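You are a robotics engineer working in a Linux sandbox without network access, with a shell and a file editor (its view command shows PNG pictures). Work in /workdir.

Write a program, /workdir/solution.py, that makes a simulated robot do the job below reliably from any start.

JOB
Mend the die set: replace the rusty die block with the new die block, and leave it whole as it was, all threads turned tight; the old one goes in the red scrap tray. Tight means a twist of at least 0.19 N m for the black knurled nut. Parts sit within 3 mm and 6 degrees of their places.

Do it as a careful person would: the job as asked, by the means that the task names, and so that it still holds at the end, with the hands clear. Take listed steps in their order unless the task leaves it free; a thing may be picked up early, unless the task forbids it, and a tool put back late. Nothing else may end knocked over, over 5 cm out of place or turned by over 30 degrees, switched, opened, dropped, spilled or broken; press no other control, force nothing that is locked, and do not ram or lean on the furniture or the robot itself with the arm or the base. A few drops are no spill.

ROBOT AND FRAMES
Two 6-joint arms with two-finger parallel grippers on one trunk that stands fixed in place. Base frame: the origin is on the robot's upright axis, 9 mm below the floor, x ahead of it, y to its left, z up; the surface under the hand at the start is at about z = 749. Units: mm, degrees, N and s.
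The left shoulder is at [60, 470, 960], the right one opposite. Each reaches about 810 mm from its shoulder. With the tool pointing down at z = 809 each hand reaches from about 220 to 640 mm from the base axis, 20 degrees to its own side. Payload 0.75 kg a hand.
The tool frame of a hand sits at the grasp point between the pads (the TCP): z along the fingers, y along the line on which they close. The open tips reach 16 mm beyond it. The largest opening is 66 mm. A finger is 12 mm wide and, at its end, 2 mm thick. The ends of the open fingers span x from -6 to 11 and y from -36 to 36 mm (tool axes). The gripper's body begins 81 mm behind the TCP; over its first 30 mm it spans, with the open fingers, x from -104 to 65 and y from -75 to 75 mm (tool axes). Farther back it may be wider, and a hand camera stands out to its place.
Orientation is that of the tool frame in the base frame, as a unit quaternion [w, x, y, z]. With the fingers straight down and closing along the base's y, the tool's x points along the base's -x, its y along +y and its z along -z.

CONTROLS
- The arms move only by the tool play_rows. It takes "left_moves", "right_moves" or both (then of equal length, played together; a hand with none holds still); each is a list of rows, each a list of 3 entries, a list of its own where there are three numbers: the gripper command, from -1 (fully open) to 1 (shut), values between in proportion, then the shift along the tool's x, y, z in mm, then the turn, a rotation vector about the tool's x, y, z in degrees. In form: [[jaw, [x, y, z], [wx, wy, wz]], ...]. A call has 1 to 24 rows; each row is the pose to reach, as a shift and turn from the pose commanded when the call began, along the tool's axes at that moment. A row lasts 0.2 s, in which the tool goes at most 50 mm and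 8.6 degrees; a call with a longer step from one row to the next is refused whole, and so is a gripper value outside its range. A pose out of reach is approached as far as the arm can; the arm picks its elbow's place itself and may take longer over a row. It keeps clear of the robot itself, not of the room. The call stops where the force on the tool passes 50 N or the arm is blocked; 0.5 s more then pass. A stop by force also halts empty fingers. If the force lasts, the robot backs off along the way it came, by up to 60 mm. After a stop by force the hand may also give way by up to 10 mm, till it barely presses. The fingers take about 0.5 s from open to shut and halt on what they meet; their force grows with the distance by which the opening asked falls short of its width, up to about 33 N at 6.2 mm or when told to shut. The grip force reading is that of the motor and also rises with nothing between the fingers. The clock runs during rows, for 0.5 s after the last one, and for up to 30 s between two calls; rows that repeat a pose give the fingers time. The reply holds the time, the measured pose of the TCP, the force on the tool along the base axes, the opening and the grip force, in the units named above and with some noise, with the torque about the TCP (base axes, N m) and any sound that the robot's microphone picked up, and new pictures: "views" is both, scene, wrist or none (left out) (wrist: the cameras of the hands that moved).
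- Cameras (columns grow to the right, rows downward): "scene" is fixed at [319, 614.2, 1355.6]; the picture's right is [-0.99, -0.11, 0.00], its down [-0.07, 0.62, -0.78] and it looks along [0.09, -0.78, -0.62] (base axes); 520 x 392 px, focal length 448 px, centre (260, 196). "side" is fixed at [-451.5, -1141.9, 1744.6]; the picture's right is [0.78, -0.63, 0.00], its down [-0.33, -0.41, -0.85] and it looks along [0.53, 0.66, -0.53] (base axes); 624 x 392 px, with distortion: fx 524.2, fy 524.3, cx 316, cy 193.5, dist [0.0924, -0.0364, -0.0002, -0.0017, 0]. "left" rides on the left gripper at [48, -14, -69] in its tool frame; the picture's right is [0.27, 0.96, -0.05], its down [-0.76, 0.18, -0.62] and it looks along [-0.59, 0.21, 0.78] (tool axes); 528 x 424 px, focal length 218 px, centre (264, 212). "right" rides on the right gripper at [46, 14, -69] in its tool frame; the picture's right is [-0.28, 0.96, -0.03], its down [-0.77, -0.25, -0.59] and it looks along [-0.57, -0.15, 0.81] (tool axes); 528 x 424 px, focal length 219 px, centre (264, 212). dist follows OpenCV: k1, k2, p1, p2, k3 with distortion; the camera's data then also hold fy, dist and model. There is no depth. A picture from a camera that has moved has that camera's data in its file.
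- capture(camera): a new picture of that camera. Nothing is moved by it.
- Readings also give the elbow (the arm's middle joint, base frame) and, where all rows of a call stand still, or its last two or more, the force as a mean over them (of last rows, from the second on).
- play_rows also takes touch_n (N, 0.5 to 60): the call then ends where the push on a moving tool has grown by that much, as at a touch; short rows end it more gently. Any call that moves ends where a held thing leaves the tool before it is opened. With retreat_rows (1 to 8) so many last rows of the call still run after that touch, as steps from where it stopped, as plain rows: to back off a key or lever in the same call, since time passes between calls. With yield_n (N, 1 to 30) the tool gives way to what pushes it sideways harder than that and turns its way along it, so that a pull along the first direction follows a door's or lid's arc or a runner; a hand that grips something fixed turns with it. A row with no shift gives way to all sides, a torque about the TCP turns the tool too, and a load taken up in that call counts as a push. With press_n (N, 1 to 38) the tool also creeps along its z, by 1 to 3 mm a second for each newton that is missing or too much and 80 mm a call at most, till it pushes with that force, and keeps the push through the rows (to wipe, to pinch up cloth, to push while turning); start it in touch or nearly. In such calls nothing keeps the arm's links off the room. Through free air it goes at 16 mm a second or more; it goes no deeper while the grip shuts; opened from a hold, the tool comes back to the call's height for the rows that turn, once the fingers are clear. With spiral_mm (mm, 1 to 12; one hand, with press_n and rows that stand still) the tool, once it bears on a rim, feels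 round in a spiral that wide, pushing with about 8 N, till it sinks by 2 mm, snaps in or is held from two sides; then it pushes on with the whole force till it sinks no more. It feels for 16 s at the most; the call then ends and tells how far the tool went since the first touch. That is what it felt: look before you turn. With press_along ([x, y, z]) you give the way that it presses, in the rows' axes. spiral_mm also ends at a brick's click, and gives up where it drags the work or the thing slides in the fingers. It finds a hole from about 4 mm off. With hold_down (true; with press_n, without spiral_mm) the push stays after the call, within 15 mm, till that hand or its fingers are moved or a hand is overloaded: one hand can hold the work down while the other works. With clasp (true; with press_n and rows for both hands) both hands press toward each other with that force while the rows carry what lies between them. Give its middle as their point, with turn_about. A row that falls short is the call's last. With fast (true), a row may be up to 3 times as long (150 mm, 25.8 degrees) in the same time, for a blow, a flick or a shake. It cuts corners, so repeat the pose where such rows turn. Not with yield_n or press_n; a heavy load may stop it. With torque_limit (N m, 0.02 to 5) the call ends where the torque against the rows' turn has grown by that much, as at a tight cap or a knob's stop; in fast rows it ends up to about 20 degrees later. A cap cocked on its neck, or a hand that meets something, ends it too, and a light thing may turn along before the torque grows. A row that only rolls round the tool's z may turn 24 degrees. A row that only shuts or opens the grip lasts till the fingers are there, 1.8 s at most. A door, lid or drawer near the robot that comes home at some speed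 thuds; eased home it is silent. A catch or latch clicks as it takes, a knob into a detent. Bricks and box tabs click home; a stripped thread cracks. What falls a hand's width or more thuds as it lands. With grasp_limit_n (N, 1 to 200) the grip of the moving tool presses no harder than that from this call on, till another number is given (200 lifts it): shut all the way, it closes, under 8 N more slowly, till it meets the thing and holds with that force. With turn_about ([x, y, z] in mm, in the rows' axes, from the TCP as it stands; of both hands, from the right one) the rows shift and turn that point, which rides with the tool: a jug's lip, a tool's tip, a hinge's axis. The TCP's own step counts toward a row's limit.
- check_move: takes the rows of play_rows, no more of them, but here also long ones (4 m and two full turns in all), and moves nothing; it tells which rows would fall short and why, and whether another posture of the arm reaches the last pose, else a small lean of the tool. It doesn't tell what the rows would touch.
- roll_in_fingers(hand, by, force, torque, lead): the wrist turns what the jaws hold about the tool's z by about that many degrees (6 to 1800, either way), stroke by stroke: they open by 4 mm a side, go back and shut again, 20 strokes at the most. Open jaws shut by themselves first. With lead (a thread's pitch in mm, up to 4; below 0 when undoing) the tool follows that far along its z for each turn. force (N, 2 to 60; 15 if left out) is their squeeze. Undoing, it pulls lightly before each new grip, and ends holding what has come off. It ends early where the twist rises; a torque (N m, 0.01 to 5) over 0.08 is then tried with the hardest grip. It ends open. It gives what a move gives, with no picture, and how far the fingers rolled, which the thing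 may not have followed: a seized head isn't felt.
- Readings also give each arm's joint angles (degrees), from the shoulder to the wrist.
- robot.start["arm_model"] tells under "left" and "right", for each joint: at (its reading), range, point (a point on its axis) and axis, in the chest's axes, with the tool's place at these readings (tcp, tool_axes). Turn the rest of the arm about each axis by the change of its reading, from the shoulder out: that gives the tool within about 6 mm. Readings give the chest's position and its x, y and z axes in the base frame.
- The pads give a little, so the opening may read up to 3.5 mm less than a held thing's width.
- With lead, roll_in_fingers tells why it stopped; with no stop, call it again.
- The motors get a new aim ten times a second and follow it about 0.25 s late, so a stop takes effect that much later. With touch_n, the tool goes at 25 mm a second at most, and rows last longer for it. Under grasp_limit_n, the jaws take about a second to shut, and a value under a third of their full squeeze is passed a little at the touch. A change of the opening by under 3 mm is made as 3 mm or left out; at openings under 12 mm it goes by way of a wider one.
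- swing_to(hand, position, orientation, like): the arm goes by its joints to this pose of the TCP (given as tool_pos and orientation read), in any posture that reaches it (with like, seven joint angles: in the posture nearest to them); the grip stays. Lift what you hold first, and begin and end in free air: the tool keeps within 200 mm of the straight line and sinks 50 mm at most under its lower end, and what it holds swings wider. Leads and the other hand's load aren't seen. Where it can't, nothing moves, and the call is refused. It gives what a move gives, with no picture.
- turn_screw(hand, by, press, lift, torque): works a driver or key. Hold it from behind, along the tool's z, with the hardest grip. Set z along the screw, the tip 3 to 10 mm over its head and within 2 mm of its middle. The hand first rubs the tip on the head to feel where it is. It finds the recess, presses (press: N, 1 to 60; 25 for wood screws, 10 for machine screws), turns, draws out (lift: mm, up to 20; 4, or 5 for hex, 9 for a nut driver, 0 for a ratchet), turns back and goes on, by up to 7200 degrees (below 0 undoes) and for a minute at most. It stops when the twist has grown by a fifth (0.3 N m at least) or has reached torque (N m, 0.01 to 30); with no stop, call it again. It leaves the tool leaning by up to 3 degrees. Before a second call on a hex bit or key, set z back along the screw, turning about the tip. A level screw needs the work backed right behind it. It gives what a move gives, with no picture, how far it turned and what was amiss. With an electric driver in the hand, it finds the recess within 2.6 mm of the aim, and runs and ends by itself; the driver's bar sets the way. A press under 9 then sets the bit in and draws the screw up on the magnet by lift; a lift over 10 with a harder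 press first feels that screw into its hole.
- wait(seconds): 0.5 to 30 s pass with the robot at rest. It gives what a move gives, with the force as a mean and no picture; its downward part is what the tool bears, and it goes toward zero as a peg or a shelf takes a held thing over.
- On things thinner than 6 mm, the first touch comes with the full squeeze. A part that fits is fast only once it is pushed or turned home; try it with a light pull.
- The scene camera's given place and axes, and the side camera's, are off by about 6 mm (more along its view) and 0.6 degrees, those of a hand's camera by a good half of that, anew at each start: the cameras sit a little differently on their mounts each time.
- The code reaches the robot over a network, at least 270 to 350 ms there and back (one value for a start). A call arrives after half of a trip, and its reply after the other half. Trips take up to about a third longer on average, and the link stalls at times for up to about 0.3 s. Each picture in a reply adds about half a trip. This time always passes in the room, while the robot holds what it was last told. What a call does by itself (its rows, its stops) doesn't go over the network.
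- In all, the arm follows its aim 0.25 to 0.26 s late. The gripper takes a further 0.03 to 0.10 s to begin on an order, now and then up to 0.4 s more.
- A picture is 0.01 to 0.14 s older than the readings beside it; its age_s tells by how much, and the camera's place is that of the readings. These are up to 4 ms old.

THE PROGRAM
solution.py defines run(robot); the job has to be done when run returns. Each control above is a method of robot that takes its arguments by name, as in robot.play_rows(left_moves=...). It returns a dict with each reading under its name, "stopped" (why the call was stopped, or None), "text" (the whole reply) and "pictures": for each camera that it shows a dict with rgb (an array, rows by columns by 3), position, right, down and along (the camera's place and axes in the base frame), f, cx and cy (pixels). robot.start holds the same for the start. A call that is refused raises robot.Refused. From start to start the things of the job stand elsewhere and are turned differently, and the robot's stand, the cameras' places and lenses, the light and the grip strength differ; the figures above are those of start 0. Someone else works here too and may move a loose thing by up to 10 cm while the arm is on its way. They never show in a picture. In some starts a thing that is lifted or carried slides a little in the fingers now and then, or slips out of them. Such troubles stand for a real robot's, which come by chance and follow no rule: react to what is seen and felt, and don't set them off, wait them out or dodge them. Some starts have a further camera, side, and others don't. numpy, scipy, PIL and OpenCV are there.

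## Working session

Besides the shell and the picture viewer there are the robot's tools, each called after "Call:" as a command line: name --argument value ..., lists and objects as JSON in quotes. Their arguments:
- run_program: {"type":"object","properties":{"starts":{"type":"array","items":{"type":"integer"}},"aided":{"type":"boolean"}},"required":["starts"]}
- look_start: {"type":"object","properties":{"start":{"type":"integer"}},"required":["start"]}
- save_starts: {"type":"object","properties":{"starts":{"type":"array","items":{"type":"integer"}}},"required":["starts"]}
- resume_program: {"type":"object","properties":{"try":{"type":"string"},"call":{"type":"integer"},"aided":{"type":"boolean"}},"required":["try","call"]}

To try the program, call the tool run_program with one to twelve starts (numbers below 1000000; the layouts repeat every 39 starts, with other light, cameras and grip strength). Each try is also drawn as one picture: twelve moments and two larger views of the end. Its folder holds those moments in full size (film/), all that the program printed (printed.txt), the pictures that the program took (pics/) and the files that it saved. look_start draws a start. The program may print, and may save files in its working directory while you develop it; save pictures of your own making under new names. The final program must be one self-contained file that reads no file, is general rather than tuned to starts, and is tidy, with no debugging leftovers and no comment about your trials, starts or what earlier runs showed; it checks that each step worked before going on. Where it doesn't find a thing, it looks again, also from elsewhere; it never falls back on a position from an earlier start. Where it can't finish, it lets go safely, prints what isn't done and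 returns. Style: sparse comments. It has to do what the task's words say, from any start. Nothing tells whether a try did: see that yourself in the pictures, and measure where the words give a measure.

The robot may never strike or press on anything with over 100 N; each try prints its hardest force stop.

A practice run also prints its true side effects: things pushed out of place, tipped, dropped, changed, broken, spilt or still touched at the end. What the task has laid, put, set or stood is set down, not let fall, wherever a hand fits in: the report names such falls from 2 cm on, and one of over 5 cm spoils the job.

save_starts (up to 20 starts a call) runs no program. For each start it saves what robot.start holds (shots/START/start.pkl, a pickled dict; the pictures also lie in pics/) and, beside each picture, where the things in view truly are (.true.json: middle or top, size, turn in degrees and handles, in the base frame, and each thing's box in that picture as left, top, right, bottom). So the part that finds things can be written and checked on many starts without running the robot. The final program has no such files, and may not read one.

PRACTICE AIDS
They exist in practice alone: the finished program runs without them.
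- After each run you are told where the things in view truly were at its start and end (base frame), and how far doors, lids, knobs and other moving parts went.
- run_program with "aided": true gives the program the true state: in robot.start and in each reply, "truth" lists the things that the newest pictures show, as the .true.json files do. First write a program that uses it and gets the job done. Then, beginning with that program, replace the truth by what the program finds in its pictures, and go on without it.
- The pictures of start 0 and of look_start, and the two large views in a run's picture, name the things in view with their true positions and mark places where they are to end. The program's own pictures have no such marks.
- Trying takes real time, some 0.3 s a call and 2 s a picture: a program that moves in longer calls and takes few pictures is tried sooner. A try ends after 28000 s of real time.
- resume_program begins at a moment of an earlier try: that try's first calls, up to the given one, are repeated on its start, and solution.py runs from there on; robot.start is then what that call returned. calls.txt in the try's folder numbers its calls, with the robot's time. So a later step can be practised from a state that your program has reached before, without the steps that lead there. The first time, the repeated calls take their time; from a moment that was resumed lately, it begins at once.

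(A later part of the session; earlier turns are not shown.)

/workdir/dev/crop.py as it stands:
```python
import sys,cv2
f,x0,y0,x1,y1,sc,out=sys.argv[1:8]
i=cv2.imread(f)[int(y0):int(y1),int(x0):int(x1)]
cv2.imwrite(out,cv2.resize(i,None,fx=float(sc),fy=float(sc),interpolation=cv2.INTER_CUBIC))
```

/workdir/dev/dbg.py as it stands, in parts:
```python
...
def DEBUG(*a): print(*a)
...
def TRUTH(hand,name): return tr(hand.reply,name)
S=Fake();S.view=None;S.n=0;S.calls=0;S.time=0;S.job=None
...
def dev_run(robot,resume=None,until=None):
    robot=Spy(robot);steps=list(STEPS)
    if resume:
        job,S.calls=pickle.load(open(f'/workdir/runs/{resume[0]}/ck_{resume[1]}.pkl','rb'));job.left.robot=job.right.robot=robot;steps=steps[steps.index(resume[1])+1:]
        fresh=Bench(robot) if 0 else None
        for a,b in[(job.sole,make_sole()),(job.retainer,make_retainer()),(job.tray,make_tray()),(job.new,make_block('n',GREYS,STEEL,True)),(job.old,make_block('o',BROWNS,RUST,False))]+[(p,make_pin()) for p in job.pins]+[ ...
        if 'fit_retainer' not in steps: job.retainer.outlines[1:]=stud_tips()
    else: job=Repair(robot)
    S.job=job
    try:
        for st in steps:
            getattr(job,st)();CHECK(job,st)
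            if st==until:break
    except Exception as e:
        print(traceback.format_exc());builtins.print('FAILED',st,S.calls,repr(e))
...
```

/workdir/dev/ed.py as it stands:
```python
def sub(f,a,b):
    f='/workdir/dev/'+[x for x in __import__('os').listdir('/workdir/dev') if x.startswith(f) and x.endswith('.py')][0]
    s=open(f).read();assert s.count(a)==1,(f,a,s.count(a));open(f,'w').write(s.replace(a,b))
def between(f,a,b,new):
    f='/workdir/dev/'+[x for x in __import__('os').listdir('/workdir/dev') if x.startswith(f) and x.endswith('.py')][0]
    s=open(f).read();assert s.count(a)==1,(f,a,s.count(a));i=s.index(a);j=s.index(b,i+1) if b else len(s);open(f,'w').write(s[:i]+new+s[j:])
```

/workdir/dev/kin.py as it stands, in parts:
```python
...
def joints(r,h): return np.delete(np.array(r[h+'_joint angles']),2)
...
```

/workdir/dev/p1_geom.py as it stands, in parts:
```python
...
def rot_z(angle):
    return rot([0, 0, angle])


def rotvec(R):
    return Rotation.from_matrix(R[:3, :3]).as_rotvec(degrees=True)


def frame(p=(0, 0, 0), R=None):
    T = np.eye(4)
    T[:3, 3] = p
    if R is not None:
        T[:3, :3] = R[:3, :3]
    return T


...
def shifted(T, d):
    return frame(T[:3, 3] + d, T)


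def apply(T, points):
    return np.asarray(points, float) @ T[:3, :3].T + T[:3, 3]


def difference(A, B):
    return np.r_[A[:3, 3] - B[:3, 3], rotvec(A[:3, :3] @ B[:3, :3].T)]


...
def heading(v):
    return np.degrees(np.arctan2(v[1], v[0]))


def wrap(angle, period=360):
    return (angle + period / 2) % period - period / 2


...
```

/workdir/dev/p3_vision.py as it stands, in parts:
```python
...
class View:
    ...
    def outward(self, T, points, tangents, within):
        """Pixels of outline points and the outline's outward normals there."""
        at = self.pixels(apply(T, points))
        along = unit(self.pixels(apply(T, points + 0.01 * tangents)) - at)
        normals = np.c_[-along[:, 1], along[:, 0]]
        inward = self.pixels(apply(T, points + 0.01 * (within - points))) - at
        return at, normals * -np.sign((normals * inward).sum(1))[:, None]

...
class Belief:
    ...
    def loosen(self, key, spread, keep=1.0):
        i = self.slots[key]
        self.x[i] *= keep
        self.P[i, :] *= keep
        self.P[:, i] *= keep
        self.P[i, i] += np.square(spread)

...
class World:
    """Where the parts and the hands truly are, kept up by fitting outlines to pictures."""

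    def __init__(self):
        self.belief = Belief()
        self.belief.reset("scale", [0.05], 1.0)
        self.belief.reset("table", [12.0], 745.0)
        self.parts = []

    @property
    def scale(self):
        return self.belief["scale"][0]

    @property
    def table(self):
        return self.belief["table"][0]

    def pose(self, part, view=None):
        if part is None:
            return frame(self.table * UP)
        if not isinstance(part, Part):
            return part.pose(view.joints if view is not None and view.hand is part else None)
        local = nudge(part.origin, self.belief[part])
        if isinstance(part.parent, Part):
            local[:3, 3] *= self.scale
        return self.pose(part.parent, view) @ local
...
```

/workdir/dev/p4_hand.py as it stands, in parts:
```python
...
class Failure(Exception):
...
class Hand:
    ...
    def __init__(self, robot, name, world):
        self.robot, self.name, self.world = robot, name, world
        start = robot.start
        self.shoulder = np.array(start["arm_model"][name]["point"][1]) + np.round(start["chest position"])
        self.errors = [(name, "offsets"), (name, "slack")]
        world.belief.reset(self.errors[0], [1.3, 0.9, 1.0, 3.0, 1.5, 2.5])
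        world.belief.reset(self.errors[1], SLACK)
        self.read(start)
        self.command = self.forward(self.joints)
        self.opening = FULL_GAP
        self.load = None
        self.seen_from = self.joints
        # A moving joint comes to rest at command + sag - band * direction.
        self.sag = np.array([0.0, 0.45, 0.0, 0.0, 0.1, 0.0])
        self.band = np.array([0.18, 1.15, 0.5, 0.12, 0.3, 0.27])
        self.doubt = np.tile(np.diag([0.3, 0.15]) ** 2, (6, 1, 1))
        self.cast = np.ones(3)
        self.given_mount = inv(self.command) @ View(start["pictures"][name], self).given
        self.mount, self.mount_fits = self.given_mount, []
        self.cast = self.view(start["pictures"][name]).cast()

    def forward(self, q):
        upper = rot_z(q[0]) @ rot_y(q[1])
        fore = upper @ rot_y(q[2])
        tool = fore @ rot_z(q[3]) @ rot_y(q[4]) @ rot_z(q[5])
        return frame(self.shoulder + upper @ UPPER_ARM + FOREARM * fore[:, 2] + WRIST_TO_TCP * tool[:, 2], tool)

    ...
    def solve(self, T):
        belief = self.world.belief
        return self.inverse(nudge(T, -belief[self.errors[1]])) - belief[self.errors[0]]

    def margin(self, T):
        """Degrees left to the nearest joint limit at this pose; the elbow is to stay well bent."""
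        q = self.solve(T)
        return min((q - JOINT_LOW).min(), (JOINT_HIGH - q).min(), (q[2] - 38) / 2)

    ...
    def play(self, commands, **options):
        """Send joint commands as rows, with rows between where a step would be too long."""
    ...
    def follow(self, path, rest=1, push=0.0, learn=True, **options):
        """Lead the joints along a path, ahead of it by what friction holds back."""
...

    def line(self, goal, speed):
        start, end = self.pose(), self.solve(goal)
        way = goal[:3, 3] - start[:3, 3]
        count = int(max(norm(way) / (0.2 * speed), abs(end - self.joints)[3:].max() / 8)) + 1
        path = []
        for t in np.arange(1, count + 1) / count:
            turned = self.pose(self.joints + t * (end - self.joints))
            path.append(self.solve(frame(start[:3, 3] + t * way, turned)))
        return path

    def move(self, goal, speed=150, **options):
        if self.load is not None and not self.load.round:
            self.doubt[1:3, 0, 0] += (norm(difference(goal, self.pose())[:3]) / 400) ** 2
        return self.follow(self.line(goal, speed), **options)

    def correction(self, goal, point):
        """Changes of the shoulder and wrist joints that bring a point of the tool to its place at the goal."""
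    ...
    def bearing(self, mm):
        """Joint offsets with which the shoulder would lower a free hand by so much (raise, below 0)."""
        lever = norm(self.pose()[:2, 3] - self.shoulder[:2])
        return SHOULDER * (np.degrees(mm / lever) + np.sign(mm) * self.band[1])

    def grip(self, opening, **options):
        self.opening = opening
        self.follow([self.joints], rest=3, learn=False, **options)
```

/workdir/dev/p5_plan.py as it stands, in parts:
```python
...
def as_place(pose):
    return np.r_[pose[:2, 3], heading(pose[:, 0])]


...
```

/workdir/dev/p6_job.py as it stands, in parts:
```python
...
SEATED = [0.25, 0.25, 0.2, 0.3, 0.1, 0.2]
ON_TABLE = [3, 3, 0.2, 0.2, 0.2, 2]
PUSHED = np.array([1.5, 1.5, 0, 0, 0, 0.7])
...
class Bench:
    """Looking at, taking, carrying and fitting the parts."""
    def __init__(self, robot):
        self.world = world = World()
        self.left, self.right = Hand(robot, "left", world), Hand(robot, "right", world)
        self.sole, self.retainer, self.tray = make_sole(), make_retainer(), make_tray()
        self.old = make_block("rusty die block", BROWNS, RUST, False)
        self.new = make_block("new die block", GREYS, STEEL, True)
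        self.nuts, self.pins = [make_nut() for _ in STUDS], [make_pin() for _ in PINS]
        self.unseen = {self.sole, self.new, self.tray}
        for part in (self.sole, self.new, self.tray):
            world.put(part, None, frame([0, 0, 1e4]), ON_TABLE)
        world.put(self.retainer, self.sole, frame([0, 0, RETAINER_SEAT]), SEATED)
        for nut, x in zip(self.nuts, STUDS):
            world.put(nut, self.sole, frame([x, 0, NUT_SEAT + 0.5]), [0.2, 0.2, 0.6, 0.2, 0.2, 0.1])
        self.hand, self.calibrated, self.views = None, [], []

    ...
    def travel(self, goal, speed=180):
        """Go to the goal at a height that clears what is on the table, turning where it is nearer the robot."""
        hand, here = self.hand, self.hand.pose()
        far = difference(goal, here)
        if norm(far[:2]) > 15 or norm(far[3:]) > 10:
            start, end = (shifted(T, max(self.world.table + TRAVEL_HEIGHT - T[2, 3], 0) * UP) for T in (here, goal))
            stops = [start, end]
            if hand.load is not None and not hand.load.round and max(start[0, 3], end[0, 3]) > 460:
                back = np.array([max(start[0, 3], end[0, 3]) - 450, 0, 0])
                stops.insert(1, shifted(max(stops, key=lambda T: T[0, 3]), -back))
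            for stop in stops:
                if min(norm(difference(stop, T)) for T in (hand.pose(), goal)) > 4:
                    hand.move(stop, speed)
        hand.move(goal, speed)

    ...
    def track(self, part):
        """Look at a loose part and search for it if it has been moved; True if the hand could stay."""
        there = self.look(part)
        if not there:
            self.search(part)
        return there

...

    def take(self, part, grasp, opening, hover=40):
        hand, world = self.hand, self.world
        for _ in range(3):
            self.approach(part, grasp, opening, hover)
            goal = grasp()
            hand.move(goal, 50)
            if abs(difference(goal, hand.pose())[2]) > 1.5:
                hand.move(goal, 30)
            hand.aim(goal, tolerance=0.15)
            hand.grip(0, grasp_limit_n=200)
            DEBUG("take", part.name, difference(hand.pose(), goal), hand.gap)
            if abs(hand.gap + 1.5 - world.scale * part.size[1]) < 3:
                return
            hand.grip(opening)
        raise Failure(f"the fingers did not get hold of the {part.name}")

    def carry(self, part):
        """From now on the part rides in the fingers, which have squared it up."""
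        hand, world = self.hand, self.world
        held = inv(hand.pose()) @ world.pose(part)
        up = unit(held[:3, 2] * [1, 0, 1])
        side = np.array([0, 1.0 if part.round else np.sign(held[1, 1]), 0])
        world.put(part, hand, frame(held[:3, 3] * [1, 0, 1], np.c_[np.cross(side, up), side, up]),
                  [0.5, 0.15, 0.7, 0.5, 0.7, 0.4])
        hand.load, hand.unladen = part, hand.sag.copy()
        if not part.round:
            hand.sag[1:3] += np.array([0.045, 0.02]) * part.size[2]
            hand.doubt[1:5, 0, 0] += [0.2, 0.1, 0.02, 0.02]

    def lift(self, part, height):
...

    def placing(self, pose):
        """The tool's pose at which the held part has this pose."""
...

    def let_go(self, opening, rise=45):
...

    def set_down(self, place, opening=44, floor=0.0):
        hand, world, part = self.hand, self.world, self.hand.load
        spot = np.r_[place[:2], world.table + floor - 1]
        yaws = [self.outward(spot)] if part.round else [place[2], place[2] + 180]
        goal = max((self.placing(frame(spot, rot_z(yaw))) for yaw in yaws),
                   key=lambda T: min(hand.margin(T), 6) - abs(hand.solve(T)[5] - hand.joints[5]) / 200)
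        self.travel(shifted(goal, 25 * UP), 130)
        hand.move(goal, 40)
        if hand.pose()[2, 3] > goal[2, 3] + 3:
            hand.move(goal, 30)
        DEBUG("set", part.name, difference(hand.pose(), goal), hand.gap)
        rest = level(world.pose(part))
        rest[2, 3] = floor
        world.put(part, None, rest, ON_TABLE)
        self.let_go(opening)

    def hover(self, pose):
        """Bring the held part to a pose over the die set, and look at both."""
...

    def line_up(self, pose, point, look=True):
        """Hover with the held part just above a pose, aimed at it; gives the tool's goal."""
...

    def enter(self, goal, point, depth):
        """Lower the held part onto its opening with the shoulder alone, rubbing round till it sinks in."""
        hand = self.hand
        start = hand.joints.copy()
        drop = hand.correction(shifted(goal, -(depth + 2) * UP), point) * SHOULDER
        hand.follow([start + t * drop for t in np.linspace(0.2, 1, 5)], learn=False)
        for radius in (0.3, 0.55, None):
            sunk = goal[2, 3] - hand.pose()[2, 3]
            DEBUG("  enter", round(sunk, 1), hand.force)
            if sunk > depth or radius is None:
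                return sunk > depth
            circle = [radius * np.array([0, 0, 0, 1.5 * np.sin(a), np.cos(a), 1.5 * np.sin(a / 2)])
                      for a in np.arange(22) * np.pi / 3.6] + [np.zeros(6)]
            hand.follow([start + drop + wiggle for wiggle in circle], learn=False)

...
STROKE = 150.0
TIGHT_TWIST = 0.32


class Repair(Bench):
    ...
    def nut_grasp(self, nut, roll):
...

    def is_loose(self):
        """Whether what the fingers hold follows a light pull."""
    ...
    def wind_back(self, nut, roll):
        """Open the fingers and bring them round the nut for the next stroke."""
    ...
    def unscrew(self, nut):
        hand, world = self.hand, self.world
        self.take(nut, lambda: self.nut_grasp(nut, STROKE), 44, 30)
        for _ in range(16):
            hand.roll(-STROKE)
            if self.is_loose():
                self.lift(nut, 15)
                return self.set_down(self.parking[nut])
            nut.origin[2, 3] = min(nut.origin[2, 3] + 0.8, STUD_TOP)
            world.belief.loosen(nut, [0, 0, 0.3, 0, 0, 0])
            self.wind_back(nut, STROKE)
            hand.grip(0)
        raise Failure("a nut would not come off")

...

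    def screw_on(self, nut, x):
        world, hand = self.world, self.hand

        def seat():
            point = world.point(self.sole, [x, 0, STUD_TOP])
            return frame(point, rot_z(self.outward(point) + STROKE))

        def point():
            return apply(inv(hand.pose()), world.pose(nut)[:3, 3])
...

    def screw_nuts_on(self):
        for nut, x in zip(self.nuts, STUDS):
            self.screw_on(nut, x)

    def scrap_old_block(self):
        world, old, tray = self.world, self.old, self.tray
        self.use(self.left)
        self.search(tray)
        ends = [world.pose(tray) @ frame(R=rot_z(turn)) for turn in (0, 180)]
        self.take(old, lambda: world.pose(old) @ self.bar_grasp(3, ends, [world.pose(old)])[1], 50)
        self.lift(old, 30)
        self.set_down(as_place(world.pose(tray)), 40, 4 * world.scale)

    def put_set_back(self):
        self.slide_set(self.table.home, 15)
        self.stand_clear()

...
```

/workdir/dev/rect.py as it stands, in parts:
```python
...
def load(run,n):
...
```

```bash
cd /workdir && cat runs/016_start7/log.txt
```

```text
there q-cmd [ 0.08 -0.73  0.62  0.05  0.15 -0.11] tau/kp [0.27 0.33 1.18 0.01 5.06 0.22] q [47.32 32.93 72.51  0.16 74.38 47.04]
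from 4 q-cmd [0.23 1.49 0.64 0.16 0.34 0.02] tau/kp [-0.3   0.57  0.43  0.02  0.53  0.32] q [47.47 35.16 72.53  0.26 74.57 47.17]
from -4 q-cmd [ 0.19 -0.38 -0.55 -0.   -0.33  0.14] tau/kp [-0.13 -0.35 -0.27 -0.1  -0.54 -0.29] q [47.43 33.29 71.34  0.11 73.91 47.29]
STOP stopped in row 2 (right hand): the force on the tool changed by as much as was asked; the commanded pose now lies on the row's line, as far along as the tool got
stopped in row 2 (right hand): the force on the tool changed by as much as was asked; the commanded pose now lies on the row's line, as far along as the tool got [47.68 33.66 71.48 -0.04 74.06 47.69]
stopped q-cmd [ 0.  0. -0. -0.  0.  0.] tau/kp [ 0.49  0.05 -0.28  0.2  -1.24  0.61] q [47.68 33.66 71.48 -0.04 74.06 47.69]
from 4 q-cmd [-0.07  0.89  0.7   0.2  -0.02 -0.29] tau/kp [0.06 0.61 0.47 0.09 0.66 0.22] q [47.17 34.56 72.59  0.3  74.22 46.86]
from -4 q-cmd [-0.15 -1.03 -0.53 -0.27 -0.42 -0.25] tau/kp [-0.32 -0.4  -0.39 -0.15 -0.88 -0.24] q [47.08 32.64 71.36 -0.16 73.82 46.9 ]
STOP stopped in row 1 (right hand): the force on the tool changed by as much as was asked; the commanded pose now lies on the row's line, as far along as the tool got
stopped in row 1 (right hand): the force on the tool changed by as much as was asked; the commanded pose now lies on the row's line, as far along as the tool got [47.04 32.76 71.3   0.02 74.08 46.8 ]
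stopped q-cmd [ 0.  0.  0. -0.  0. -0.] tau/kp [-0.48 -0.01  0.01 -0.07  0.36  0.01] q [47.04 32.76 71.3   0.02 74.08 46.8 ]
from 4 q-cmd [-0.06  0.78  1.63 -0.05 -0.59 -0.1 ] tau/kp [-0.65  0.58  0.42 -0.04  0.49  0.54] q [47.18 34.45 73.52  0.06 73.64 47.05]
from -4 q-cmd [ 0.13 -1.43  0.95 -0.18 -0.94  0.12] tau/kp [-0.35 -0.14  0.18 -0.11  1.03 -0.17] q [47.37 32.24 72.84 -0.07 73.3  47.27]
1.0999999999999943 time: 49.8
left_tool_pos: [309.0, 173.5, 1088.1]
left_orientation: [-0.004, 0.001, 1.0, 0.005]
left_ft_force: [1.5, -0.8, 0.2]
left_moment: [-0.08, 0.07, -0.02]
left_finger_gap: 66.1
left_finger_force: 0.0
left_joint angles: [50.0, 6.3, 0.0, 76.8, 0.0, 97.6, 49.9]
left_elbow: [118.9, 400.0, 1252.0]

swung q-cmd [ 0.13  0.34  0.79 -0.08 -0.28  0.1 ] tau/kp [-0.34  0.36  1.18 -0.06  4.36  0.28] q [47.37 34.01 72.68  0.03 73.95 47.25]
from 4 q-cmd [ 0.11  2.29  1.59  0.11 -0.37  0.02] tau/kp [0.43 0.67 0.51 0.16 0.6  0.2 ] q [47.35 35.96 73.49  0.22 73.87 47.17]
from -4 q-cmd [ 0.06  0.18  0.7  -0.29 -1.01  0.2 ] tau/kp [ 0.3  -0.35 -0.32 -0.05 -0.51 -0.39] q [47.3  33.85 72.6  -0.18 73.23 47.35]
right hand would fall short: row 1 (row 1: the arm is stretched; short by 383.0 mm and 0.0 degrees; no clear posture reaches the last pose from here)
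```

```bash
cd /workdir/dev
python3 - <<'EOF'
from ed import *
between('p4',"    def line(self","    def move(",'''    def line(self, goal, speed):
        """Joint angles along a straight way; a bar in the fingers stays level as it swivels."""
        start, change = self.pose(), self.solve(goal) - self.joints
        way, turn = goal[:3, 3] - start[:3, 3], goal[:3, :3] @ start[:3, :3].T
        swivel = change[0] - change[5]
        swivel += wrap(heading([turn[0, 0] + turn[1, 1], turn[1, 0] - turn[0, 1]]) - swivel)
        lean = rotvec(rot_z(-swivel) @ turn)
        count = int(max(norm(way) / (0.2 * speed), abs(change[3:]).max() / 8)) + 1
        path = []
        for t in np.arange(1, count + 1) / count:
            even = self.joints + t * change
            turned = rot_z(t * swivel) @ rot(t * lean) @ start[:3, :3] if self.holds_bar else self.pose(even)
            path.append(even + wrap(self.solve(frame(start[:3, 3] + t * way, turned)) - even))
        return path

''')
sub('p4',"        if self.load is not None and not self.load.round:\n","        if self.holds_bar:\n")
sub('p4',"    def forward(self, q):",'''    @property
    def holds_bar(self):
        return self.load is not None and not self.load.round

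    @property
    def load_sag(self):
        return np.array([0, 0.045, 0.02, 0, 0, 0]) * (self.load.size[2] if self.holds_bar else 0)

    def forward(self, q):''')
sub('p4','''                self.command = self.forward(self.joints)
                self.doubt[:, 0, 0] += 0.1
                DEBUG("STOP", self.reply["stopped"])
''','''                self.command = self.forward(self.joints)
                self.sag, self.unladen = self.load_sag, np.zeros(6)
                self.doubt[:, 0, 0] += 0.1
                DEBUG("STOP", S.calls, self.reply["stopped"][:90], self.force, self.moment)
''')
sub('p4',"        self.sag = np.array([0.0, 0.45, 0.0, 0.0, 0.1, 0.0])\n","        self.sag = np.array([0.0, 0.45, 0.0, 0.0, 0.1, 0.0])\n        self.unladen = self.sag.copy()\n")
sub('p6','''        if not part.round:
            hand.sag[1:3] += np.array([0.045, 0.02]) * part.size[2]
''','''        if hand.holds_bar:
            hand.sag += hand.load_sag
''')
between('p6',"            start, end = (shifted(T, max(self.world.table + TRAVEL","                back = ",'''            height = self.world.table + TRAVEL_HEIGHT + 15 * hand.holds_bar
            start, end = (shifted(T, max(height - T[2, 3], 0) * UP) for T in (here, goal))
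            stops = [start, end]
            if hand.holds_bar and max(start[0, 3], end[0, 3]) > 460:
''')
between('p6',"    def screw_on(","    def screw_nuts_on",'''    def start_nut(self, nut, x):
        """Set the nut on its stud and turn it till its thread holds."""
        world, hand = self.world, self.hand

        def seat():
            point = world.point(self.sole, [x, 0, STUD_TOP])
            return frame(point, rot_z(self.outward(point) + STROKE))

        def point():
            return apply(inv(hand.pose()), world.pose(nut)[:3, 3])

        self.take(nut, lambda: self.nut_grasp(nut, 0), 44)
        self.lift(nut, 20)
        for roll in (0, -50, 50, 0, -90, 90, 0):
            self.hover(lambda: shifted(seat(), 18 * UP) @ frame(R=rot_z(-STROKE - roll)))
            goal = self.line_up(seat, point, look=False)
            self.lower(goal, point(), 4)
            DEBUG("  on", difference(hand.pose(), goal), hand.force)
            hand.roll(STROKE, step=14, push=hand.bearing(3))
            DEBUG("  rolled", hand.pose()[2, 3] - goal[2, 3], hand.moment, TRUTH(hand, "black knurled nut"))
            if not self.is_loose():
                hand.load = None
                world.put(nut, self.sole, frame([x, 0, STUD_TOP - 1.5]), ON_STUD)
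                return
        raise Failure("a nut would not catch on its thread")

    def tighten(self):
        """Turn on in small steps as long as the twist builds up; True once it is ample."""
        hand, twists = self.hand, [0.0]
        command = hand.joints - hand.sag
        while command[5] < JOINT_HIGH[5] - 3 and len(twists) < 16:
            command[5] += 2.0
            if not hand.play([command] * 2):
                break
            lag = command[5] + hand.sag[5] - hand.joints[5]
            twists.append(min(hand.moment[2], ROLL_STIFFNESS * lag))
            DEBUG("  tight", round(lag, 2), hand.moment, hand.gap, TRUTH(hand, "black knurled nut"), TRUTH(hand, "die set sole"))
            if min(twists[-2:]) > AMPLE_TWIST or len(twists) > 3 and max(twists[-2:]) < 0.12:
                break
        hand.follow([hand.joints], learn=False)
        return min(twists[-2:]) > AMPLE_TWIST

    def run_down(self, nut):
        hand, world = self.hand, self.world
        for _ in range(24):
            if hand.joints[5] > STROKE - 25 or not self.spans(nut):
                nut.origin[2, 3] = max(nut.origin[2, 3] - 0.8, NUT_SEAT)
                world.belief.loosen(nut, [0, 0, 0.3, 0, 0, 0])
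                self.wind_back(nut, -STROKE)
                hand.grip(0)
            free = hand.roll(min(hand.joints[5] + 160, STROKE), step=7.5, torque_limit=0.1)
            DEBUG("  stroke", round(hand.joints[5]), hand.moment, hand.gap, TRUTH(hand, "black knurled nut"), TRUTH(hand, "die set sole"))
            if (not free or hand.moment[2] > 0.16) and self.spans(nut) and self.tighten():
                return self.let_go(44)
        raise Failure("a nut did not come tight")

''')
sub('p6',"            self.screw_on(nut, x)\n","            self.start_nut(nut, x)\n            self.run_down(nut)\n")
sub('p6',"TIGHT_TWIST = 0.32\n","ROLL_STIFFNESS = 0.23  # N m for each degree that the last joint trails its command\nAMPLE_TWIST = 0.34  # N m as read: the 0.19 asked for, the joint's friction and a margin\n")
sub('p6',"ON_TABLE = ","ON_STUD = [0.2, 0.2, 0.6, 0.2, 0.2, 0.1]\nON_TABLE = ")
sub('p6',"NUT_SEAT + 0.5]), [0.2, 0.2, 0.6, 0.2, 0.2, 0.1])","NUT_SEAT + 0.5]), ON_STUD)")
sub('p6',"            if abs(hand.gap + 1.5 - world.scale * part.size[1]) < 3:\n","            if self.spans(part):\n")
sub('p6',"    def take(self, part, grasp, opening, hover=40):\n        hand, world = self.hand, self.world\n",'''    def spans(self, part):
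        return abs(self.hand.gap + 1.5 - self.world.scale * part.size[1]) < 3

    def take(self, part, grasp, opening, hover=40):
        hand = self.hand
''')
sub('p6',"hand.grip(0, grasp_limit_n=200)","hand.grip(0)")
sub('p4',"    def grip(self, opening, **options):","    def grip(self, opening):")
sub('p4',"rest=3, learn=False, **options)","rest=3, learn=False)")
between('p6',"    def enter(","        for radius in",'''    def lower(self, goal, point, beyond):
        """Go down with the shoulder alone, so that no other joint has to break loose; gives the joints' aim."""
        hand, start = self.hand, self.hand.joints.copy()
        drop = hand.correction(shifted(goal, -beyond * UP), point) * SHOULDER
        hand.follow([start + t * drop for t in np.linspace(0.2, 1, 5)], learn=False)
        return start + drop

    def enter(self, goal, point, depth):
        """Lower the held part onto its opening, rubbing round till it sinks in."""
        hand, pressing = self.hand, self.lower(goal, point, depth + 2)
''')
sub('p6',"[start + drop + wiggle for","[pressing + wiggle for")
between('p6',"    def set_down(","        hand.move(goal, 40)",'''    def resting(self, place, floor):
        """The tool's pose at which the held part lies at the place, whichever way round is handier."""
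        hand = self.hand
        spot = np.r_[place[:2], self.world.table + floor - 1]
        yaws = [place[2], place[2] + 180] if hand.holds_bar else [self.outward(spot)]
        return max((self.placing(frame(spot, rot_z(yaw))) for yaw in yaws),
                   key=lambda T: min(hand.margin(T), 6) - abs(hand.solve(T)[5] - hand.joints[5]) / 200)

    def set_down(self, place, opening=44, floor=0.0):
        hand, world, part = self.hand, self.world, self.hand.load
        goal = self.resting(place, floor)
        self.travel(shifted(goal, 25 * UP), 130)
''')
sub('p6',"        self.lift(old, 30)\n","""        self.lift(old, 30)
        for _ in range(3):
            self.travel(self.resting(as_place(world.pose(tray)), 70), 130)
            if self.track(tray):
                break
""")
sub('dbg',"        fresh=Bench(robot) if 0 else None\n","")
EOF
cat > ../solution.py <<'EOF'
import sys;sys.path.insert(0,'/workdir/dev')
import dbg
def run(robot): dbg.dev_run(robot)
EOF
```

```text
(no output)
```

Call:
run_program --starts '[0,1,2,3,5,8]' --aided true

```text
start 0: the program ran to its end; ended at 1017 s after 533 calls; force stops 0; side effects: none; picture: runs/017_start0/film.png
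truly, at the start (base frame, mm): die set sole middle [481.0, -109.0, 777.0], turned -129.0 degrees; new die block middle [430.0, -345.0, 768.0], turned 148.0 degrees; punch pin middle [414.0, -192.0, 775.0], turned -129.0 degrees; blue retainer middle [481.0, -109.0, 795.0], turned -129.0 degrees; black knurled nut middle [515.0, -67.0, 808.0], turned 139.0 degrees; black knurled nut middle [448.0, -150.0, 808.0], turned -82.0 degrees; rusty die block middle [481.0, -109.0, 767.0], turned -129.0 degrees; red scrap tray top [439.0, 141.0, 753.0], turned -103.0 degrees; red scrap tray middle [439.0, 141.0, 767.0], turned -103.0 degrees; spares board middle [387.0, -402.0, 760.0], turned -98.0 degrees
truly, at the end (base frame, mm): die set sole middle [482.0, -110.0, 777.0], turned -132.0 degrees; new die block middle [482.0, -109.0, 767.0], turned -131.0 degrees; blue retainer middle [482.0, -110.0, 795.0], turned -132.0 degrees; black knurled nut middle [517.0, -70.0, 807.0], turned -144.0 degrees; black knurled nut middle [446.0, -150.0, 807.0], turned 109.0 degrees; rusty die block middle [439.0, 138.0, 761.0], turned 167.0 degrees; red scrap tray top [439.0, 141.0, 753.0], turned -103.0 degrees; spares board middle [386.0, -403.0, 760.0], turned -98.0 degrees; red scrap tray middle [439.0, 141.0, 767.0], turned -103.0 degrees

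start 1: the program ran to its end; ended at 1282 s after 673 calls; force stops 2, the hardest at 50 N; side effects: none; picture: runs/017_start1/film.png
truly, at the start (base frame, mm): die set sole middle [444.0, -53.0, 777.0], turned -53.0 degrees; new die block middle [381.0, -412.0, 768.0], turned 4.0 degrees; blue retainer middle [444.0, -53.0, 797.0], turned -53.0 degrees; black knurled nut middle [409.0, -7.0, 810.0], turned 53.0 degrees; black knurled nut middle [480.0, -100.0, 811.0], turned 63.0 degrees; rusty die block middle [444.0, -53.0, 766.0], turned -53.0 degrees; red scrap tray top [490.0, 208.0, 751.0], turned -78.0 degrees; red scrap tray middle [490.0, 208.0, 766.0], turned -78.0 degrees
truly, at the end (base frame, mm): die set sole middle [452.0, -62.0, 777.0], turned -75.0 degrees; new die block middle [452.0, -63.0, 766.0], turned -75.0 degrees; punch pin middle [451.0, -63.0, 775.0], turned -42.0 degrees; punch pin middle [482.0, -176.0, 775.0], turned -93.0 degrees; blue retainer middle [452.0, -63.0, 797.0], turned -75.0 degrees; black knurled nut middle [437.0, -6.0, 810.0], turned 89.0 degrees; black knurled nut middle [467.0, -119.0, 810.0], turned -59.0 degrees; rusty die block middle [510.0, 242.0, 760.0], turned 10.0 degrees; spares board middle [490.0, -468.0, 758.0], turned -81.0 degrees; red scrap tray middle [510.0, 245.0, 766.0], turned -80.0 degrees

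start 2: the program ran to its end; ended at 1128 s after 598 calls; force stops 2, the hardest at 50 N; side effects: ds scrap was pushed out of place; picture: runs/017_start2/film.png
truly, at the start (base frame, mm): die set sole middle [434.0, -95.0, 769.0], turned -91.0 degrees; new die block middle [502.0, -411.0, 760.0], turned -32.0 degrees; blue retainer middle [434.0, -95.0, 789.0], turned -91.0 degrees; black knurled nut middle [435.0, -37.0, 803.0], turned -48.0 degrees; black knurled nut middle [433.0, -153.0, 803.0], turned -111.0 degrees; rusty die block middle [434.0, -95.0, 758.0], turned -91.0 degrees; red scrap tray top [447.0, 205.0, 743.0], turned -76.0 degrees; red scrap tray middle [447.0, 205.0, 758.0], turned -76.0 degrees; spares board middle [422.0, -458.0, 750.0], turned -104.0 degrees; die set leaflet middle [715.0, -52.0, 872.0], turned -93.0 degrees
truly, at the end (base frame, mm): die set sole middle [431.0, -95.0, 769.0], turned -91.0 degrees; new die block middle [431.0, -95.0, 758.0], turned -91.0 degrees; punch pin middle [434.0, 21.0, 767.0], turned -93.0 degrees; blue retainer middle [431.0, -95.0, 789.0], turned 88.0 degrees; black knurled nut middle [433.0, -36.0, 802.0], turned 103.0 degrees; black knurled nut middle [430.0, -153.0, 802.0], turned 103.0 degrees; rusty die block middle [463.0, 271.0, 751.0], turned -163.0 degrees; red scrap tray top [463.0, 273.0, 743.0], turned -72.0 degrees; spares board middle [422.0, -458.0, 750.0], turned -104.0 degrees; red scrap tray middle [463.0, 273.0, 758.0], turned -72.0 degrees

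start 3: the program ran to its end; ended at 1073 s after 571 calls; force stops 0; side effects: ds board was pushed out of place; picture: runs/017_start3/film.png
truly, at the start (base frame, mm): die set sole middle [436.0, -3.0, 776.0], turned -26.0 degrees; new die block middle [420.0, -287.0, 768.0], turned 165.0 degrees; punch pin middle [342.0, 43.0, 774.0], turned -26.0 degrees; punch pin middle [436.0, -3.0, 774.0], turned -26.0 degrees; punch pin middle [529.0, -48.0, 774.0], turned -26.0 degrees; blue retainer middle [436.0, -3.0, 793.0], turned -26.0 degrees; black knurled nut middle [389.0, 20.0, 805.0], turned -26.0 degrees; black knurled nut middle [482.0, -25.0, 805.0], turned 121.0 degrees; rusty die block middle [436.0, -3.0, 766.0], turned -26.0 degrees; red scrap tray top [477.0, 233.0, 753.0], turned -99.0 degrees; red scrap tray middle [477.0, 233.0, 766.0], turned -99.0 degrees; spares board middle [480.0, -342.0, 759.0], turned -78.0 degrees; die set leaflet middle [759.0, -39.0, 882.0], turned -88.0 degrees
truly, at the end (base frame, mm): die set sole middle [497.0, -132.0, 776.0], turned 142.0 degrees; new die block middle [497.0, -132.0, 766.0], turned 142.0 degrees; punch pin middle [579.0, -196.0, 774.0], turned 104.0 degrees; punch pin middle [497.0, -132.0, 774.0], turned -157.0 degrees; punch pin middle [415.0, -67.0, 774.0], turned 131.0 degrees; blue retainer middle [496.0, -131.0, 793.0], turned 143.0 degrees; black knurled nut middle [538.0, -164.0, 805.0], turned -21.0 degrees; black knurled nut middle [456.0, -100.0, 805.0], turned 157.0 degrees; rusty die block middle [363.0, -340.0, 756.0], turned 18.0 degrees; red scrap tray top [477.0, 233.0, 753.0], turned -99.0 degrees; spares board middle [521.0, -423.0, 759.0], turned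 -62.0 degrees
FAILED scrap_old_block 571 Failure('the rusty die block was not found')

start 5: the program ran to its end; ended at 1118 s after 577 calls; force stops 2, the hardest at 50 N; side effects: none; picture: runs/017_start5/film.png
truly, at the start (base frame, mm): die set sole middle [424.0, -141.0, 775.0], turned -43.0 degrees; new die block middle [379.0, -473.0, 766.0], turned -151.0 degrees; punch pin middle [341.0, -64.0, 773.0], turned -43.0 degrees; punch pin middle [424.0, -141.0, 773.0], turned -43.0 degrees; punch pin middle [507.0, -219.0, 773.0], turned -43.0 degrees; blue retainer middle [424.0, -141.0, 794.0], turned -43.0 degrees; black knurled nut middle [382.0, -103.0, 807.0], turned 119.0 degrees; black knurled nut middle [465.0, -180.0, 807.0], turned -43.0 degrees; rusty die block middle [424.0, -141.0, 764.0], turned -43.0 degrees; red scrap tray top [514.0, 181.0, 750.0], turned -85.0 degrees; red scrap tray middle [514.0, 181.0, 764.0], turned -85.0 degrees; die set leaflet middle [724.0, -174.0, 878.0], turned -93.0 degrees; spares board middle [452.0, -547.0, 757.0], turned -80.0 degrees
truly, at the end (base frame, mm): die set sole middle [422.0, -143.0, 775.0], turned -44.0 degrees; new die block middle [422.0, -143.0, 764.0], turned -44.0 degrees; punch pin middle [505.0, -221.0, 773.0], turned 122.0 degrees; punch pin middle [422.0, -143.0, 773.0], turned 129.0 degrees; punch pin middle [340.0, -64.0, 773.0], turned 113.0 degrees; blue retainer middle [423.0, -143.0, 794.0], turned -44.0 degrees; black knurled nut middle [381.0, -104.0, 807.0], turned 27.0 degrees; black knurled nut middle [463.0, -182.0, 807.0], turned 48.0 degrees; rusty die block middle [522.0, 207.0, 758.0], turned 175.0 degrees; red scrap tray top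 [521.0, 210.0, 750.0], turned -94.0 degrees; spares board middle [452.0, -547.0, 757.0], turned -80.0 degrees; red scrap tray middle [521.0, 210.0, 764.0], turned -94.0 degrees

start 8: the program ran to its end; ended at 1465 s after 769 calls; force stops 0; side effects: none; picture: runs/017_start8/film.png
truly, at the start (base frame, mm): die set sole middle [440.0, 32.0, 778.0], turned -40.0 degrees; new die block middle [447.0, -297.0, 770.0], turned 11.0 degrees; punch pin middle [356.0, 102.0, 776.0], turned -40.0 degrees; punch pin middle [440.0, 32.0, 776.0], turned -40.0 degrees; punch pin middle [524.0, -38.0, 776.0], turned -40.0 degrees; blue retainer middle [440.0, 32.0, 796.0], turned -40.0 degrees; black knurled nut middle [398.0, 67.0, 808.0], turned -40.0 degrees; black knurled nut middle [482.0, -3.0, 808.0], turned -40.0 degrees; rusty die block middle [440.0, 32.0, 767.0], turned -40.0 degrees; red scrap tray top [457.0, 306.0, 753.0], turned -109.0 degrees; red scrap tray middle [457.0, 306.0, 767.0], turned -109.0 degrees; die set leaflet middle [710.0, -47.0, 882.0], turned -85.0 degrees; spares board middle [421.0, -350.0, 760.0], turned -83.0 degrees
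truly, at the end (base frame, mm): die set sole middle [388.0, 14.0, 778.0], turned -73.0 degrees; new die block middle [388.0, 15.0, 767.0], turned -73.0 degrees; punch pin middle [357.0, 119.0, 776.0], turned 52.0 degrees; punch pin middle [388.0, 14.0, 776.0], turned -1.0 degrees; punch pin middle [420.0, -90.0, 776.0], turned -119.0 degrees; blue retainer middle [388.0, 14.0, 796.0], turned 107.0 degrees; black knurled nut middle [373.0, 66.0, 808.0], turned -29.0 degrees; black knurled nut middle [404.0, -38.0, 808.0], turned -33.0 degrees; rusty die block middle [334.0, 78.0, 778.0], turned -63.0 degrees; red scrap tray top [457.0, 306.0, 753.0], turned -109.0 degrees; red scrap tray middle [457.0, 306.0, 767.0], turned -109.0 degrees; spares board middle [421.0, -350.0, 760.0], turned -83.0 degrees; die set leaflet middle [710.0, -47.0, 882.0], turned -85.0 degrees
FAILED scrap_old_block 769 Dropped('the rusty die block slipped out of the fingers')
```

```bash
cd /workdir; for d in runs/017_*; do echo $d; grep -h '^==\|STOP\|LOST\|TEXT\|Failure\|Dropped\|Error' $d/log.txt | cut -c1-150 | tail -22; done
```

```text
runs/017_start0
== survey done: call 29 t 62 k 0.993
== nuts done: call 142 t 277 k 0.989
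== take_apart done: call 171 t 322 k 0.988
== fit_new_block done: call 211 t 383 k 0.989
== move_pins done: call 289 t 499 k 0.989
== fit_retainer done: call 315 t 539 k 0.989
LOST die set
STOP 436 stopped in row 4 (right hand): the torque grew by the amount asked; the commanded pose is  [ 1.7  3.7 -0.4] [-0.14  0.19 -0.05]
== screw_nuts_on done: call 469 t 892 k 0.989
LOST rusty die block
== scrap_old_block done: call 511 t 982 k 0.989
== put_set_back done: call 533 t 1017 k 0.989
runs/017_start1
== survey done: call 34 t 72 k 1.083
== nuts done: call 190 t 362 k 1.085
== take_apart done: call 230 t 423 k 1.083
== fit_new_block done: call 274 t 492 k 1.082
== move_pins done: call 352 t 614 k 1.081
== fit_retainer done: call 377 t 656 k 1.081
LOST nut
STOP 455 stopped in row 10 (right hand): the torque grew by the amount asked; the commanded pose is [ 0.5 -0.3  0. ] [-0.27  0.31 -0.09]
STOP 550 stopped in row 9 (right hand): the torque grew by the amount asked; the commanded pose is  [-3.  -2.4  0. ] [ 0.14  0.08 -0.09]
== screw_nuts_on done: call 564 t 1071 k 1.081
STOP 590 stopped in row 4 (left hand): the force on the tool passed its limit at 50 N (the readings [-0.2 -0.1 -0.1] [-0.06 -0.05  0.  ]
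STOP 591 stopped in row 9 (left hand): the force on the tool passed its limit at 50 N (the readings [-10.4  14.2   2.6] [-0.04  0.07 -0.36]
LOST scrap tray
== scrap_old_block done: call 609 t 1155 k 1.079
LOST die set
LOST die set
LOST die set
LOST die set
== put_set_back done: call 673 t 1282 k 1.081
runs/017_start2
== survey done: call 33 t 65 k 1.077
== nuts done: call 160 t 308 k 1.079
== take_apart done: call 199 t 376 k 1.080
== fit_new_block done: call 239 t 436 k 1.079
== move_pins done: call 329 t 575 k 1.078
== fit_retainer done: call 348 t 605 k 1.078
STOP 525 stopped in row 23 (right hand): the torque grew by the amount asked; the commanded pose is [0.  1.7 0.1] [-0.42 -0.12 -0.16]
== screw_nuts_on done: call 533 t 1004 k 1.078
STOP 559 stopped in row 4 (left hand): the force on the tool passed its limit at 50 N (the readings [ 1.3 -1.  -0.9] [0.34 0.22 0.01]
STOP 560 stopped in row 8 (left hand): the force on the tool passed its limit at 50 N (the readings [-12.2  13.3  -0.6] [ 0.06  0.27 -0.13]
LOST scrap tray
== scrap_old_block done: call 576 t 1088 k 1.075
== put_set_back done: call 598 t 1128 k 1.074
runs/017_start3
== survey done: call 55 t 115 k 0.966
== nuts done: call 184 t 362 k 0.964
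== take_apart done: call 225 t 432 k 0.964
== fit_new_block done: call 264 t 494 k 0.964
== move_pins done: call 342 t 609 k 0.963
== fit_retainer done: call 372 t 659 k 0.963
STOP 416 stopped in row 5 (right hand): the torque grew by the amount asked; the commanded pose is  [-6.8 -8.5 -0.2] [ 0.29  0.01 -0.05]
STOP 447 stopped in row 16 (right hand): the torque grew by the amount asked; the commanded pose is [-3.4 -5.   0.4] [ 0.3  -0.04 -0.41]
  TEXT 506 stopped in row 3 (right hand): the held thing left the tool; the commanded pose is now the measured one
STOP 506 stopped in row 3 (right hand): the held thing left the tool; the commanded pose is now the [4.9 6.  1.1] [-0.19  0.2  -0.01]
STOP 537 stopped in row 12 (right hand): the torque grew by the amount asked; the commanded pose is [-3.7 -1.9 -0.8] [ 0.03 -0.09 -0.21]
== screw_nuts_on done: call 546 t 1022 k 0.962
LOST rusty die block
    raise Failure(f"the {part.name} was not found")
dbg.Failure: the rusty die block was not found
runs/017_start5
== survey done: call 21 t 50 k 1.047
== nuts done: call 161 t 318 k 1.053
== take_apart done: call 195 t 376 k 1.053
== fit_new_block done: call 265 t 497 k 1.051
== move_pins done: call 344 t 621 k 1.051
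== fit_retainer done: call 367 t 663 k 1.050
STOP 402 stopped in row 6 (right hand): the torque grew by the amount asked; the commanded pose is  [ 4.4  5.4 -0.2] [-0.24  0.26 -0.08]
STOP 440 stopped in row 5 (right hand): the torque grew by the amount asked; the commanded pose is  [5.4 7.2 1.5] [-0.04  0.37 -0.05]
== screw_nuts_on done: call 529 t 1019 k 1.051
STOP 556 stopped in row 4 (left hand): the force on the tool passed its limit at 50 N (the readings [ 5.  -7.5 -2.4] [ 0.13  0.02 -0.04]
STOP 557 stopped in row 6 (left hand): the force on the tool passed its limit at 50 N (the readings [-10.3  11.8  -3.7] [-0.15 -0.18 -0.09]
LOST scrap tray
== scrap_old_block done: call 575 t 1114 k 1.051
== put_set_back done: call 577 t 1118 k 1.051
runs/017_start8
  TEXT 583 stopped in row 13 (right hand): the held thing left the tool; the commanded pose is now the measured one
STOP 583 stopped in row 13 (right hand): the held thing left the tool; the commanded pose is now th [ 7.9 10.7  2.3] [-0.27  0.25 -0.02]
  TEXT 591 stopped in row 11 (right hand): the held thing left the tool; the commanded pose is now the measured one
STOP 591 stopped in row 11 (right hand): the held thing left the tool; the commanded pose is now th [4.7 7.3 1. ] [-0.22  0.03 -0.02]
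STOP 598 stopped in row 3 (right hand): the torque grew by the amount asked; the commanded pose is  [1.6 4.1 1.1] [-0.22  0.06 -0.37]
  TEXT 698 stopped in row 20 (right hand): the held thing left the tool; the commanded pose is now the measured one
STOP 698 stopped in row 20 (right hand): the held thing left the tool; the commanded pose is now th [1.4 1.  5.5] [ 0.27 -0.23  0.06]
LOST die set
  TEXT 708 stopped in row 18 (right hand): the held thing left the tool; the commanded pose is now the measured one
STOP 708 stopped in row 18 (right hand): the held thing left the tool; the commanded pose is now th [3.3 2.2 1.3] [ 0.04  0.   -0.05]
LOST die set
  TEXT 720 stopped in row 15 (right hand): the held thing left the tool; the commanded pose is now the measured one
STOP 720 stopped in row 15 (right hand): the held thing left the tool; the commanded pose is now th [3.  4.2 0.9] [-0.1   0.15 -0.02]
LOST die set
STOP 735 stopped in row 3 (right hand): the torque grew by the amount asked; the commanded pose is  [-2.  -1.2 -0.3] [ 0.01  0.02 -0.38]
== screw_nuts_on done: call 741 t 1405 k 1.009
LOST rusty die block
STOP 768 stopped in row 4 (left hand): the arm was blocked; the commanded pose is now the measured  [ 0.9 -4.9 -0.5] [ 0.25  0.03 -0.03]
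  TEXT 769 stopped in row 10 (left hand): the held thing left the tool; the commanded pose is now the measured one
STOP 769 stopped in row 10 (left hand): the held thing left the tool; the commanded pose is now the [ 1.6 -2.5  0.5] [0.21 0.2  0.01]
    raise Dropped(f"the {self.load.name} slipped out of the fingers")
dbg.Dropped: the rusty die block slipped out of the fingers
```

```bash
cd /workdir && sed -n '1,/== survey/p' runs/017_start3/log.txt | cut -c1-170; for s in 0 1 2 5 8; do echo $s; grep -h '^slid\|take retainer' runs/017_start$s/log.txt | cut -c1-150; done
```

```text
cand die set [425.   0.] -28 ['65/127 x29/29', '86/99 x10/10'] 24
cand die set [429.  -4.] -28 ['171/201 x37/37', '114/123 x18/20'] 76
   f007 die:142/142(x14/14) retainer:89/92(x10/10) nut:40/67 nut:55/67 
   f009 die:151/153(x20/20) retainer:76/80(x10/10) nut:23/54 nut:50/67 
cand new die block [ 424. -292.] 164 ['199/238 x81/120'] 68
cand new die block [ 424. -291.] -16 ['201/238 x83/120'] 46
slide [-21.8  -52.5   -0.    -0.    -0.01 -19.84]
cand die set [418.  12.] -28 ['222/222 x40/40', '117/118 x20/20'] 155
cand die set [431.   8.] -28 ['195/195 x34/34', '117/120 x20/20'] 109
   f022 die:169/169(x22/22) retainer:79/83(x10/10) nut:38/67 nut:40/67 
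   f024 die:128/128(x6/6) retainer:92/94(x7/8) nut:58/67 nut:52/67 
   f027 die:137/137(x18/18) retainer:64/77(x10/10) nut:57/67 nut:53/67 
take retainer [-0.39  0.07 -1.19  0.    0.23  0.05] 20.5
slid [-1.24  0.32 -0.21 -0.78 -0.7   0.87] [ 8.3   4.84  1.66  0.79 -0.95 -0.54] [-11.1  29.3   4.1]
   f035 die:142/143(x18/19) retainer:75/79(x10/10) nut:65/67 nut:52/67 
slide [-8.81 -5.01 -0.   -0.01 -0.   -0.35]
   f041 die:139/140(x19/19) retainer:82/84(x10/10) nut:39/67 nut:36/55 
take retainer [-0.15  0.42  1.21 -0.34 -0.02  0.  ] 20.5
slid [ 0.32 -0.24  0.53  0.16  0.88 -0.06] [ 2.62 -0.19 -0.11  0.41 -0.58  0.05] [14.4 12.5 -3.5]
   f052 die:161/162(x21/21) retainer:86/86(x10/10) nut:36/67 nut:48/67 
slide [-3.51 -0.39  0.02 -0.03  0.03 -0.36]
   f055 die:208/209(x30/31) retainer:112/123(x20/20) nut:32/67 nut:44/67 
parking [array([ 365.48, -102.68,  125.06]), array([ 472.8 , -517.65,    2.78]), array([ 342.54, -172.65,  -48.  ]), array([ 556.53, -178.3 ,  -51.73])] -260.943938361814
== survey done: call 55 t 115 k 0.966
0
slide [-87.69  -1.7   -0.     0.01  -0.     6.4 ]
take retainer [-0.37 -0.08  0.08  0.06 -0.03  0.03] 21.0
slid [ 0.32 -0.07  0.11  0.36  0.53 -0.12] [ 3.34 -0.73 -0.06 -0.05 -0.61 -0.15] [13.8  8.3 -4.4]
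slide [-3.92  0.65  0.02  0.03  0.01  0.22]
take retainer [ 0.63  0.05  0.04  0.09 -0.08 -0.1 ] 21.0
take retainer [ 0.26 -0.3  -0.46  0.32  0.24  0.05] 21.0
slide [118.21  35.42   0.    -0.02   0.02  90.93]
take retainer [-0.91 -0.16 -1.39 -0.34  0.09  0.15] 21.0
slid [-0.1  -0.01  0.04 -0.2  -0.08 -1.35] [-0.94  0.65  0.18 -0.03  0.21 -0.8 ] [-3.  -1.4  1.4]
slide [ 0.93 -0.12 -0.    0.07 -0.05  1.47]
1
slide [-26.65 -61.15  -0.     0.02  -0.01 -29.83]
take retainer [ 0.41  2.08  5.37 -0.65 -0.59  0.06] 23.1
slid [-1.5  -0.32  0.21 -0.38  0.43  2.31] [-2.44  3.24 -1.62  0.27  0.64 -0.85] [ 4.3 14.3 -2.6]
slide [ 1.93 -3.61  0.03  0.04  0.   -2.36]
take retainer [-0.06  0.2   1.36  0.23 -0.23  0.14] 23.1
take retainer [-0.35 -0.11  0.27  0.1   0.13 -0.  ] 23.1
slide [34.18 57.08 -0.01  0.01  0.   26.25]
take retainer [-0.53 -0.7  -3.72 -0.67  0.32  0.07] 23.1
slid [ 0.86  0.16 -0.28  0.12  0.07 -4.13] [ 5.56 -5.98 -0.03 -0.56 -0.09 -1.95] [-17.2 -25.6   3.6]
slide [-7.02  7.58 -0.01  0.02 -0.02 21.81]
take retainer [-0.12  0.58 -0.83 -0.26 -0.22 -0.02] 23.1
slid [ 0.74 -0.04  0.13  0.22 -0.11 -5.04] [ 5.63 -5.55  0.04 -0.37 -0.03 -1.88] [12.1  3.1  3.4]
slide [-6.51  7.38 -0.01  0.01 -0.02 21.74]
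take retainer [-0.04  0.87  2.1  -0.59 -0.51  0.28] 23.1
slid [ 0.67 -0.17  0.36  0.19 -0.1  -4.66] [ 5.45 -4.06 -0.06 -0.24 -0.3  -0.85] [13.9  5.9 -0.6]
2
slide [ -4.9  -16.84   0.     0.     0.01  -2.83]
take retainer [ 0.31  0.04  2.21 -0.04  0.18 -0.47] 23.0
slid [-0.62 -0.26  0.74 -0.03  0.08  0.62] [-2.55  2.74  0.94  0.52  0.02  0.65] [13.6 20.8 -1.4]
slide [ 2.18 -3.69  0.    0.08  0.   -0.94]
take retainer [ 0.48  0.16  2.07 -0.16 -0.04 -0.07] 23.0
take retainer [ 0.89  0.55  0.56  0.25 -0.31  0.16] 23.0
slide [ 7.51 16.36 -0.01 -0.06 -0.06  1.67]
take retainer [-2.38 -1.74 -8.39 -1.99 -0.57  0.12] 20.9
slid [ 0.23  0.23 -0.48  0.04 -0.36 -0.48] [ 0.59 -1.73  0.06 -0.55  0.3  -0.45] [-16.5 -23.4   8.6]
slide [ 2.03  2.61 -0.01  0.01 -0.04  0.39]
5
slide [ 0.    0.    0.   -0.01 -0.    0.  ]
take retainer [-0.74  0.15 -0.46 -0.14 -0.12  0.02] 22.6
take retainer [ 0.15 -0.08  0.79  0.19 -0.03 -0.1 ] 22.6
slide [ 2.33  2.08  0.01 -0.02 -0.02 -0.9 ]
8
slide [ -66.88 -107.74   -0.     -0.     -0.01  -45.74]
take retainer [ 0.24 -0.49  0.95 -0.22 -0.13  0.22] 21.6
slid [-0.94  0.11 -0.95 -1.05  0.33  1.46] [ 9.01  7.37 -4.93  1.18  0.03  1.04] [-12.9  32.    1.5]
slide [ -8.65 -10.44  -0.     0.16   0.11  -4.91]
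take retainer [-0.17 -0.74 -1.72 -0.55 -0.3   0.17] 21.6
slid [-0.2  -0.01  0.11  0.    1.22  1.09] [ 1.78  4.82  0.48  0.94 -0.75  0.73] [14.7 19.6 -0.2]
slide [-2.43 -5.69 -0.02  0.06  0.05 -2.54]
take retainer [-0.82  0.05  0.39 -0.21  0.12  0.25] 21.6
take retainer [ 2.08  1.45  5.52  0.05 -0.3   0.04] 21.6
```

```bash
cd /workdir && python3 dev/crop.py runs/017_start3/film.png 0 0 1280 600 1 /tmp/m.png
```

```text
(no output)
```

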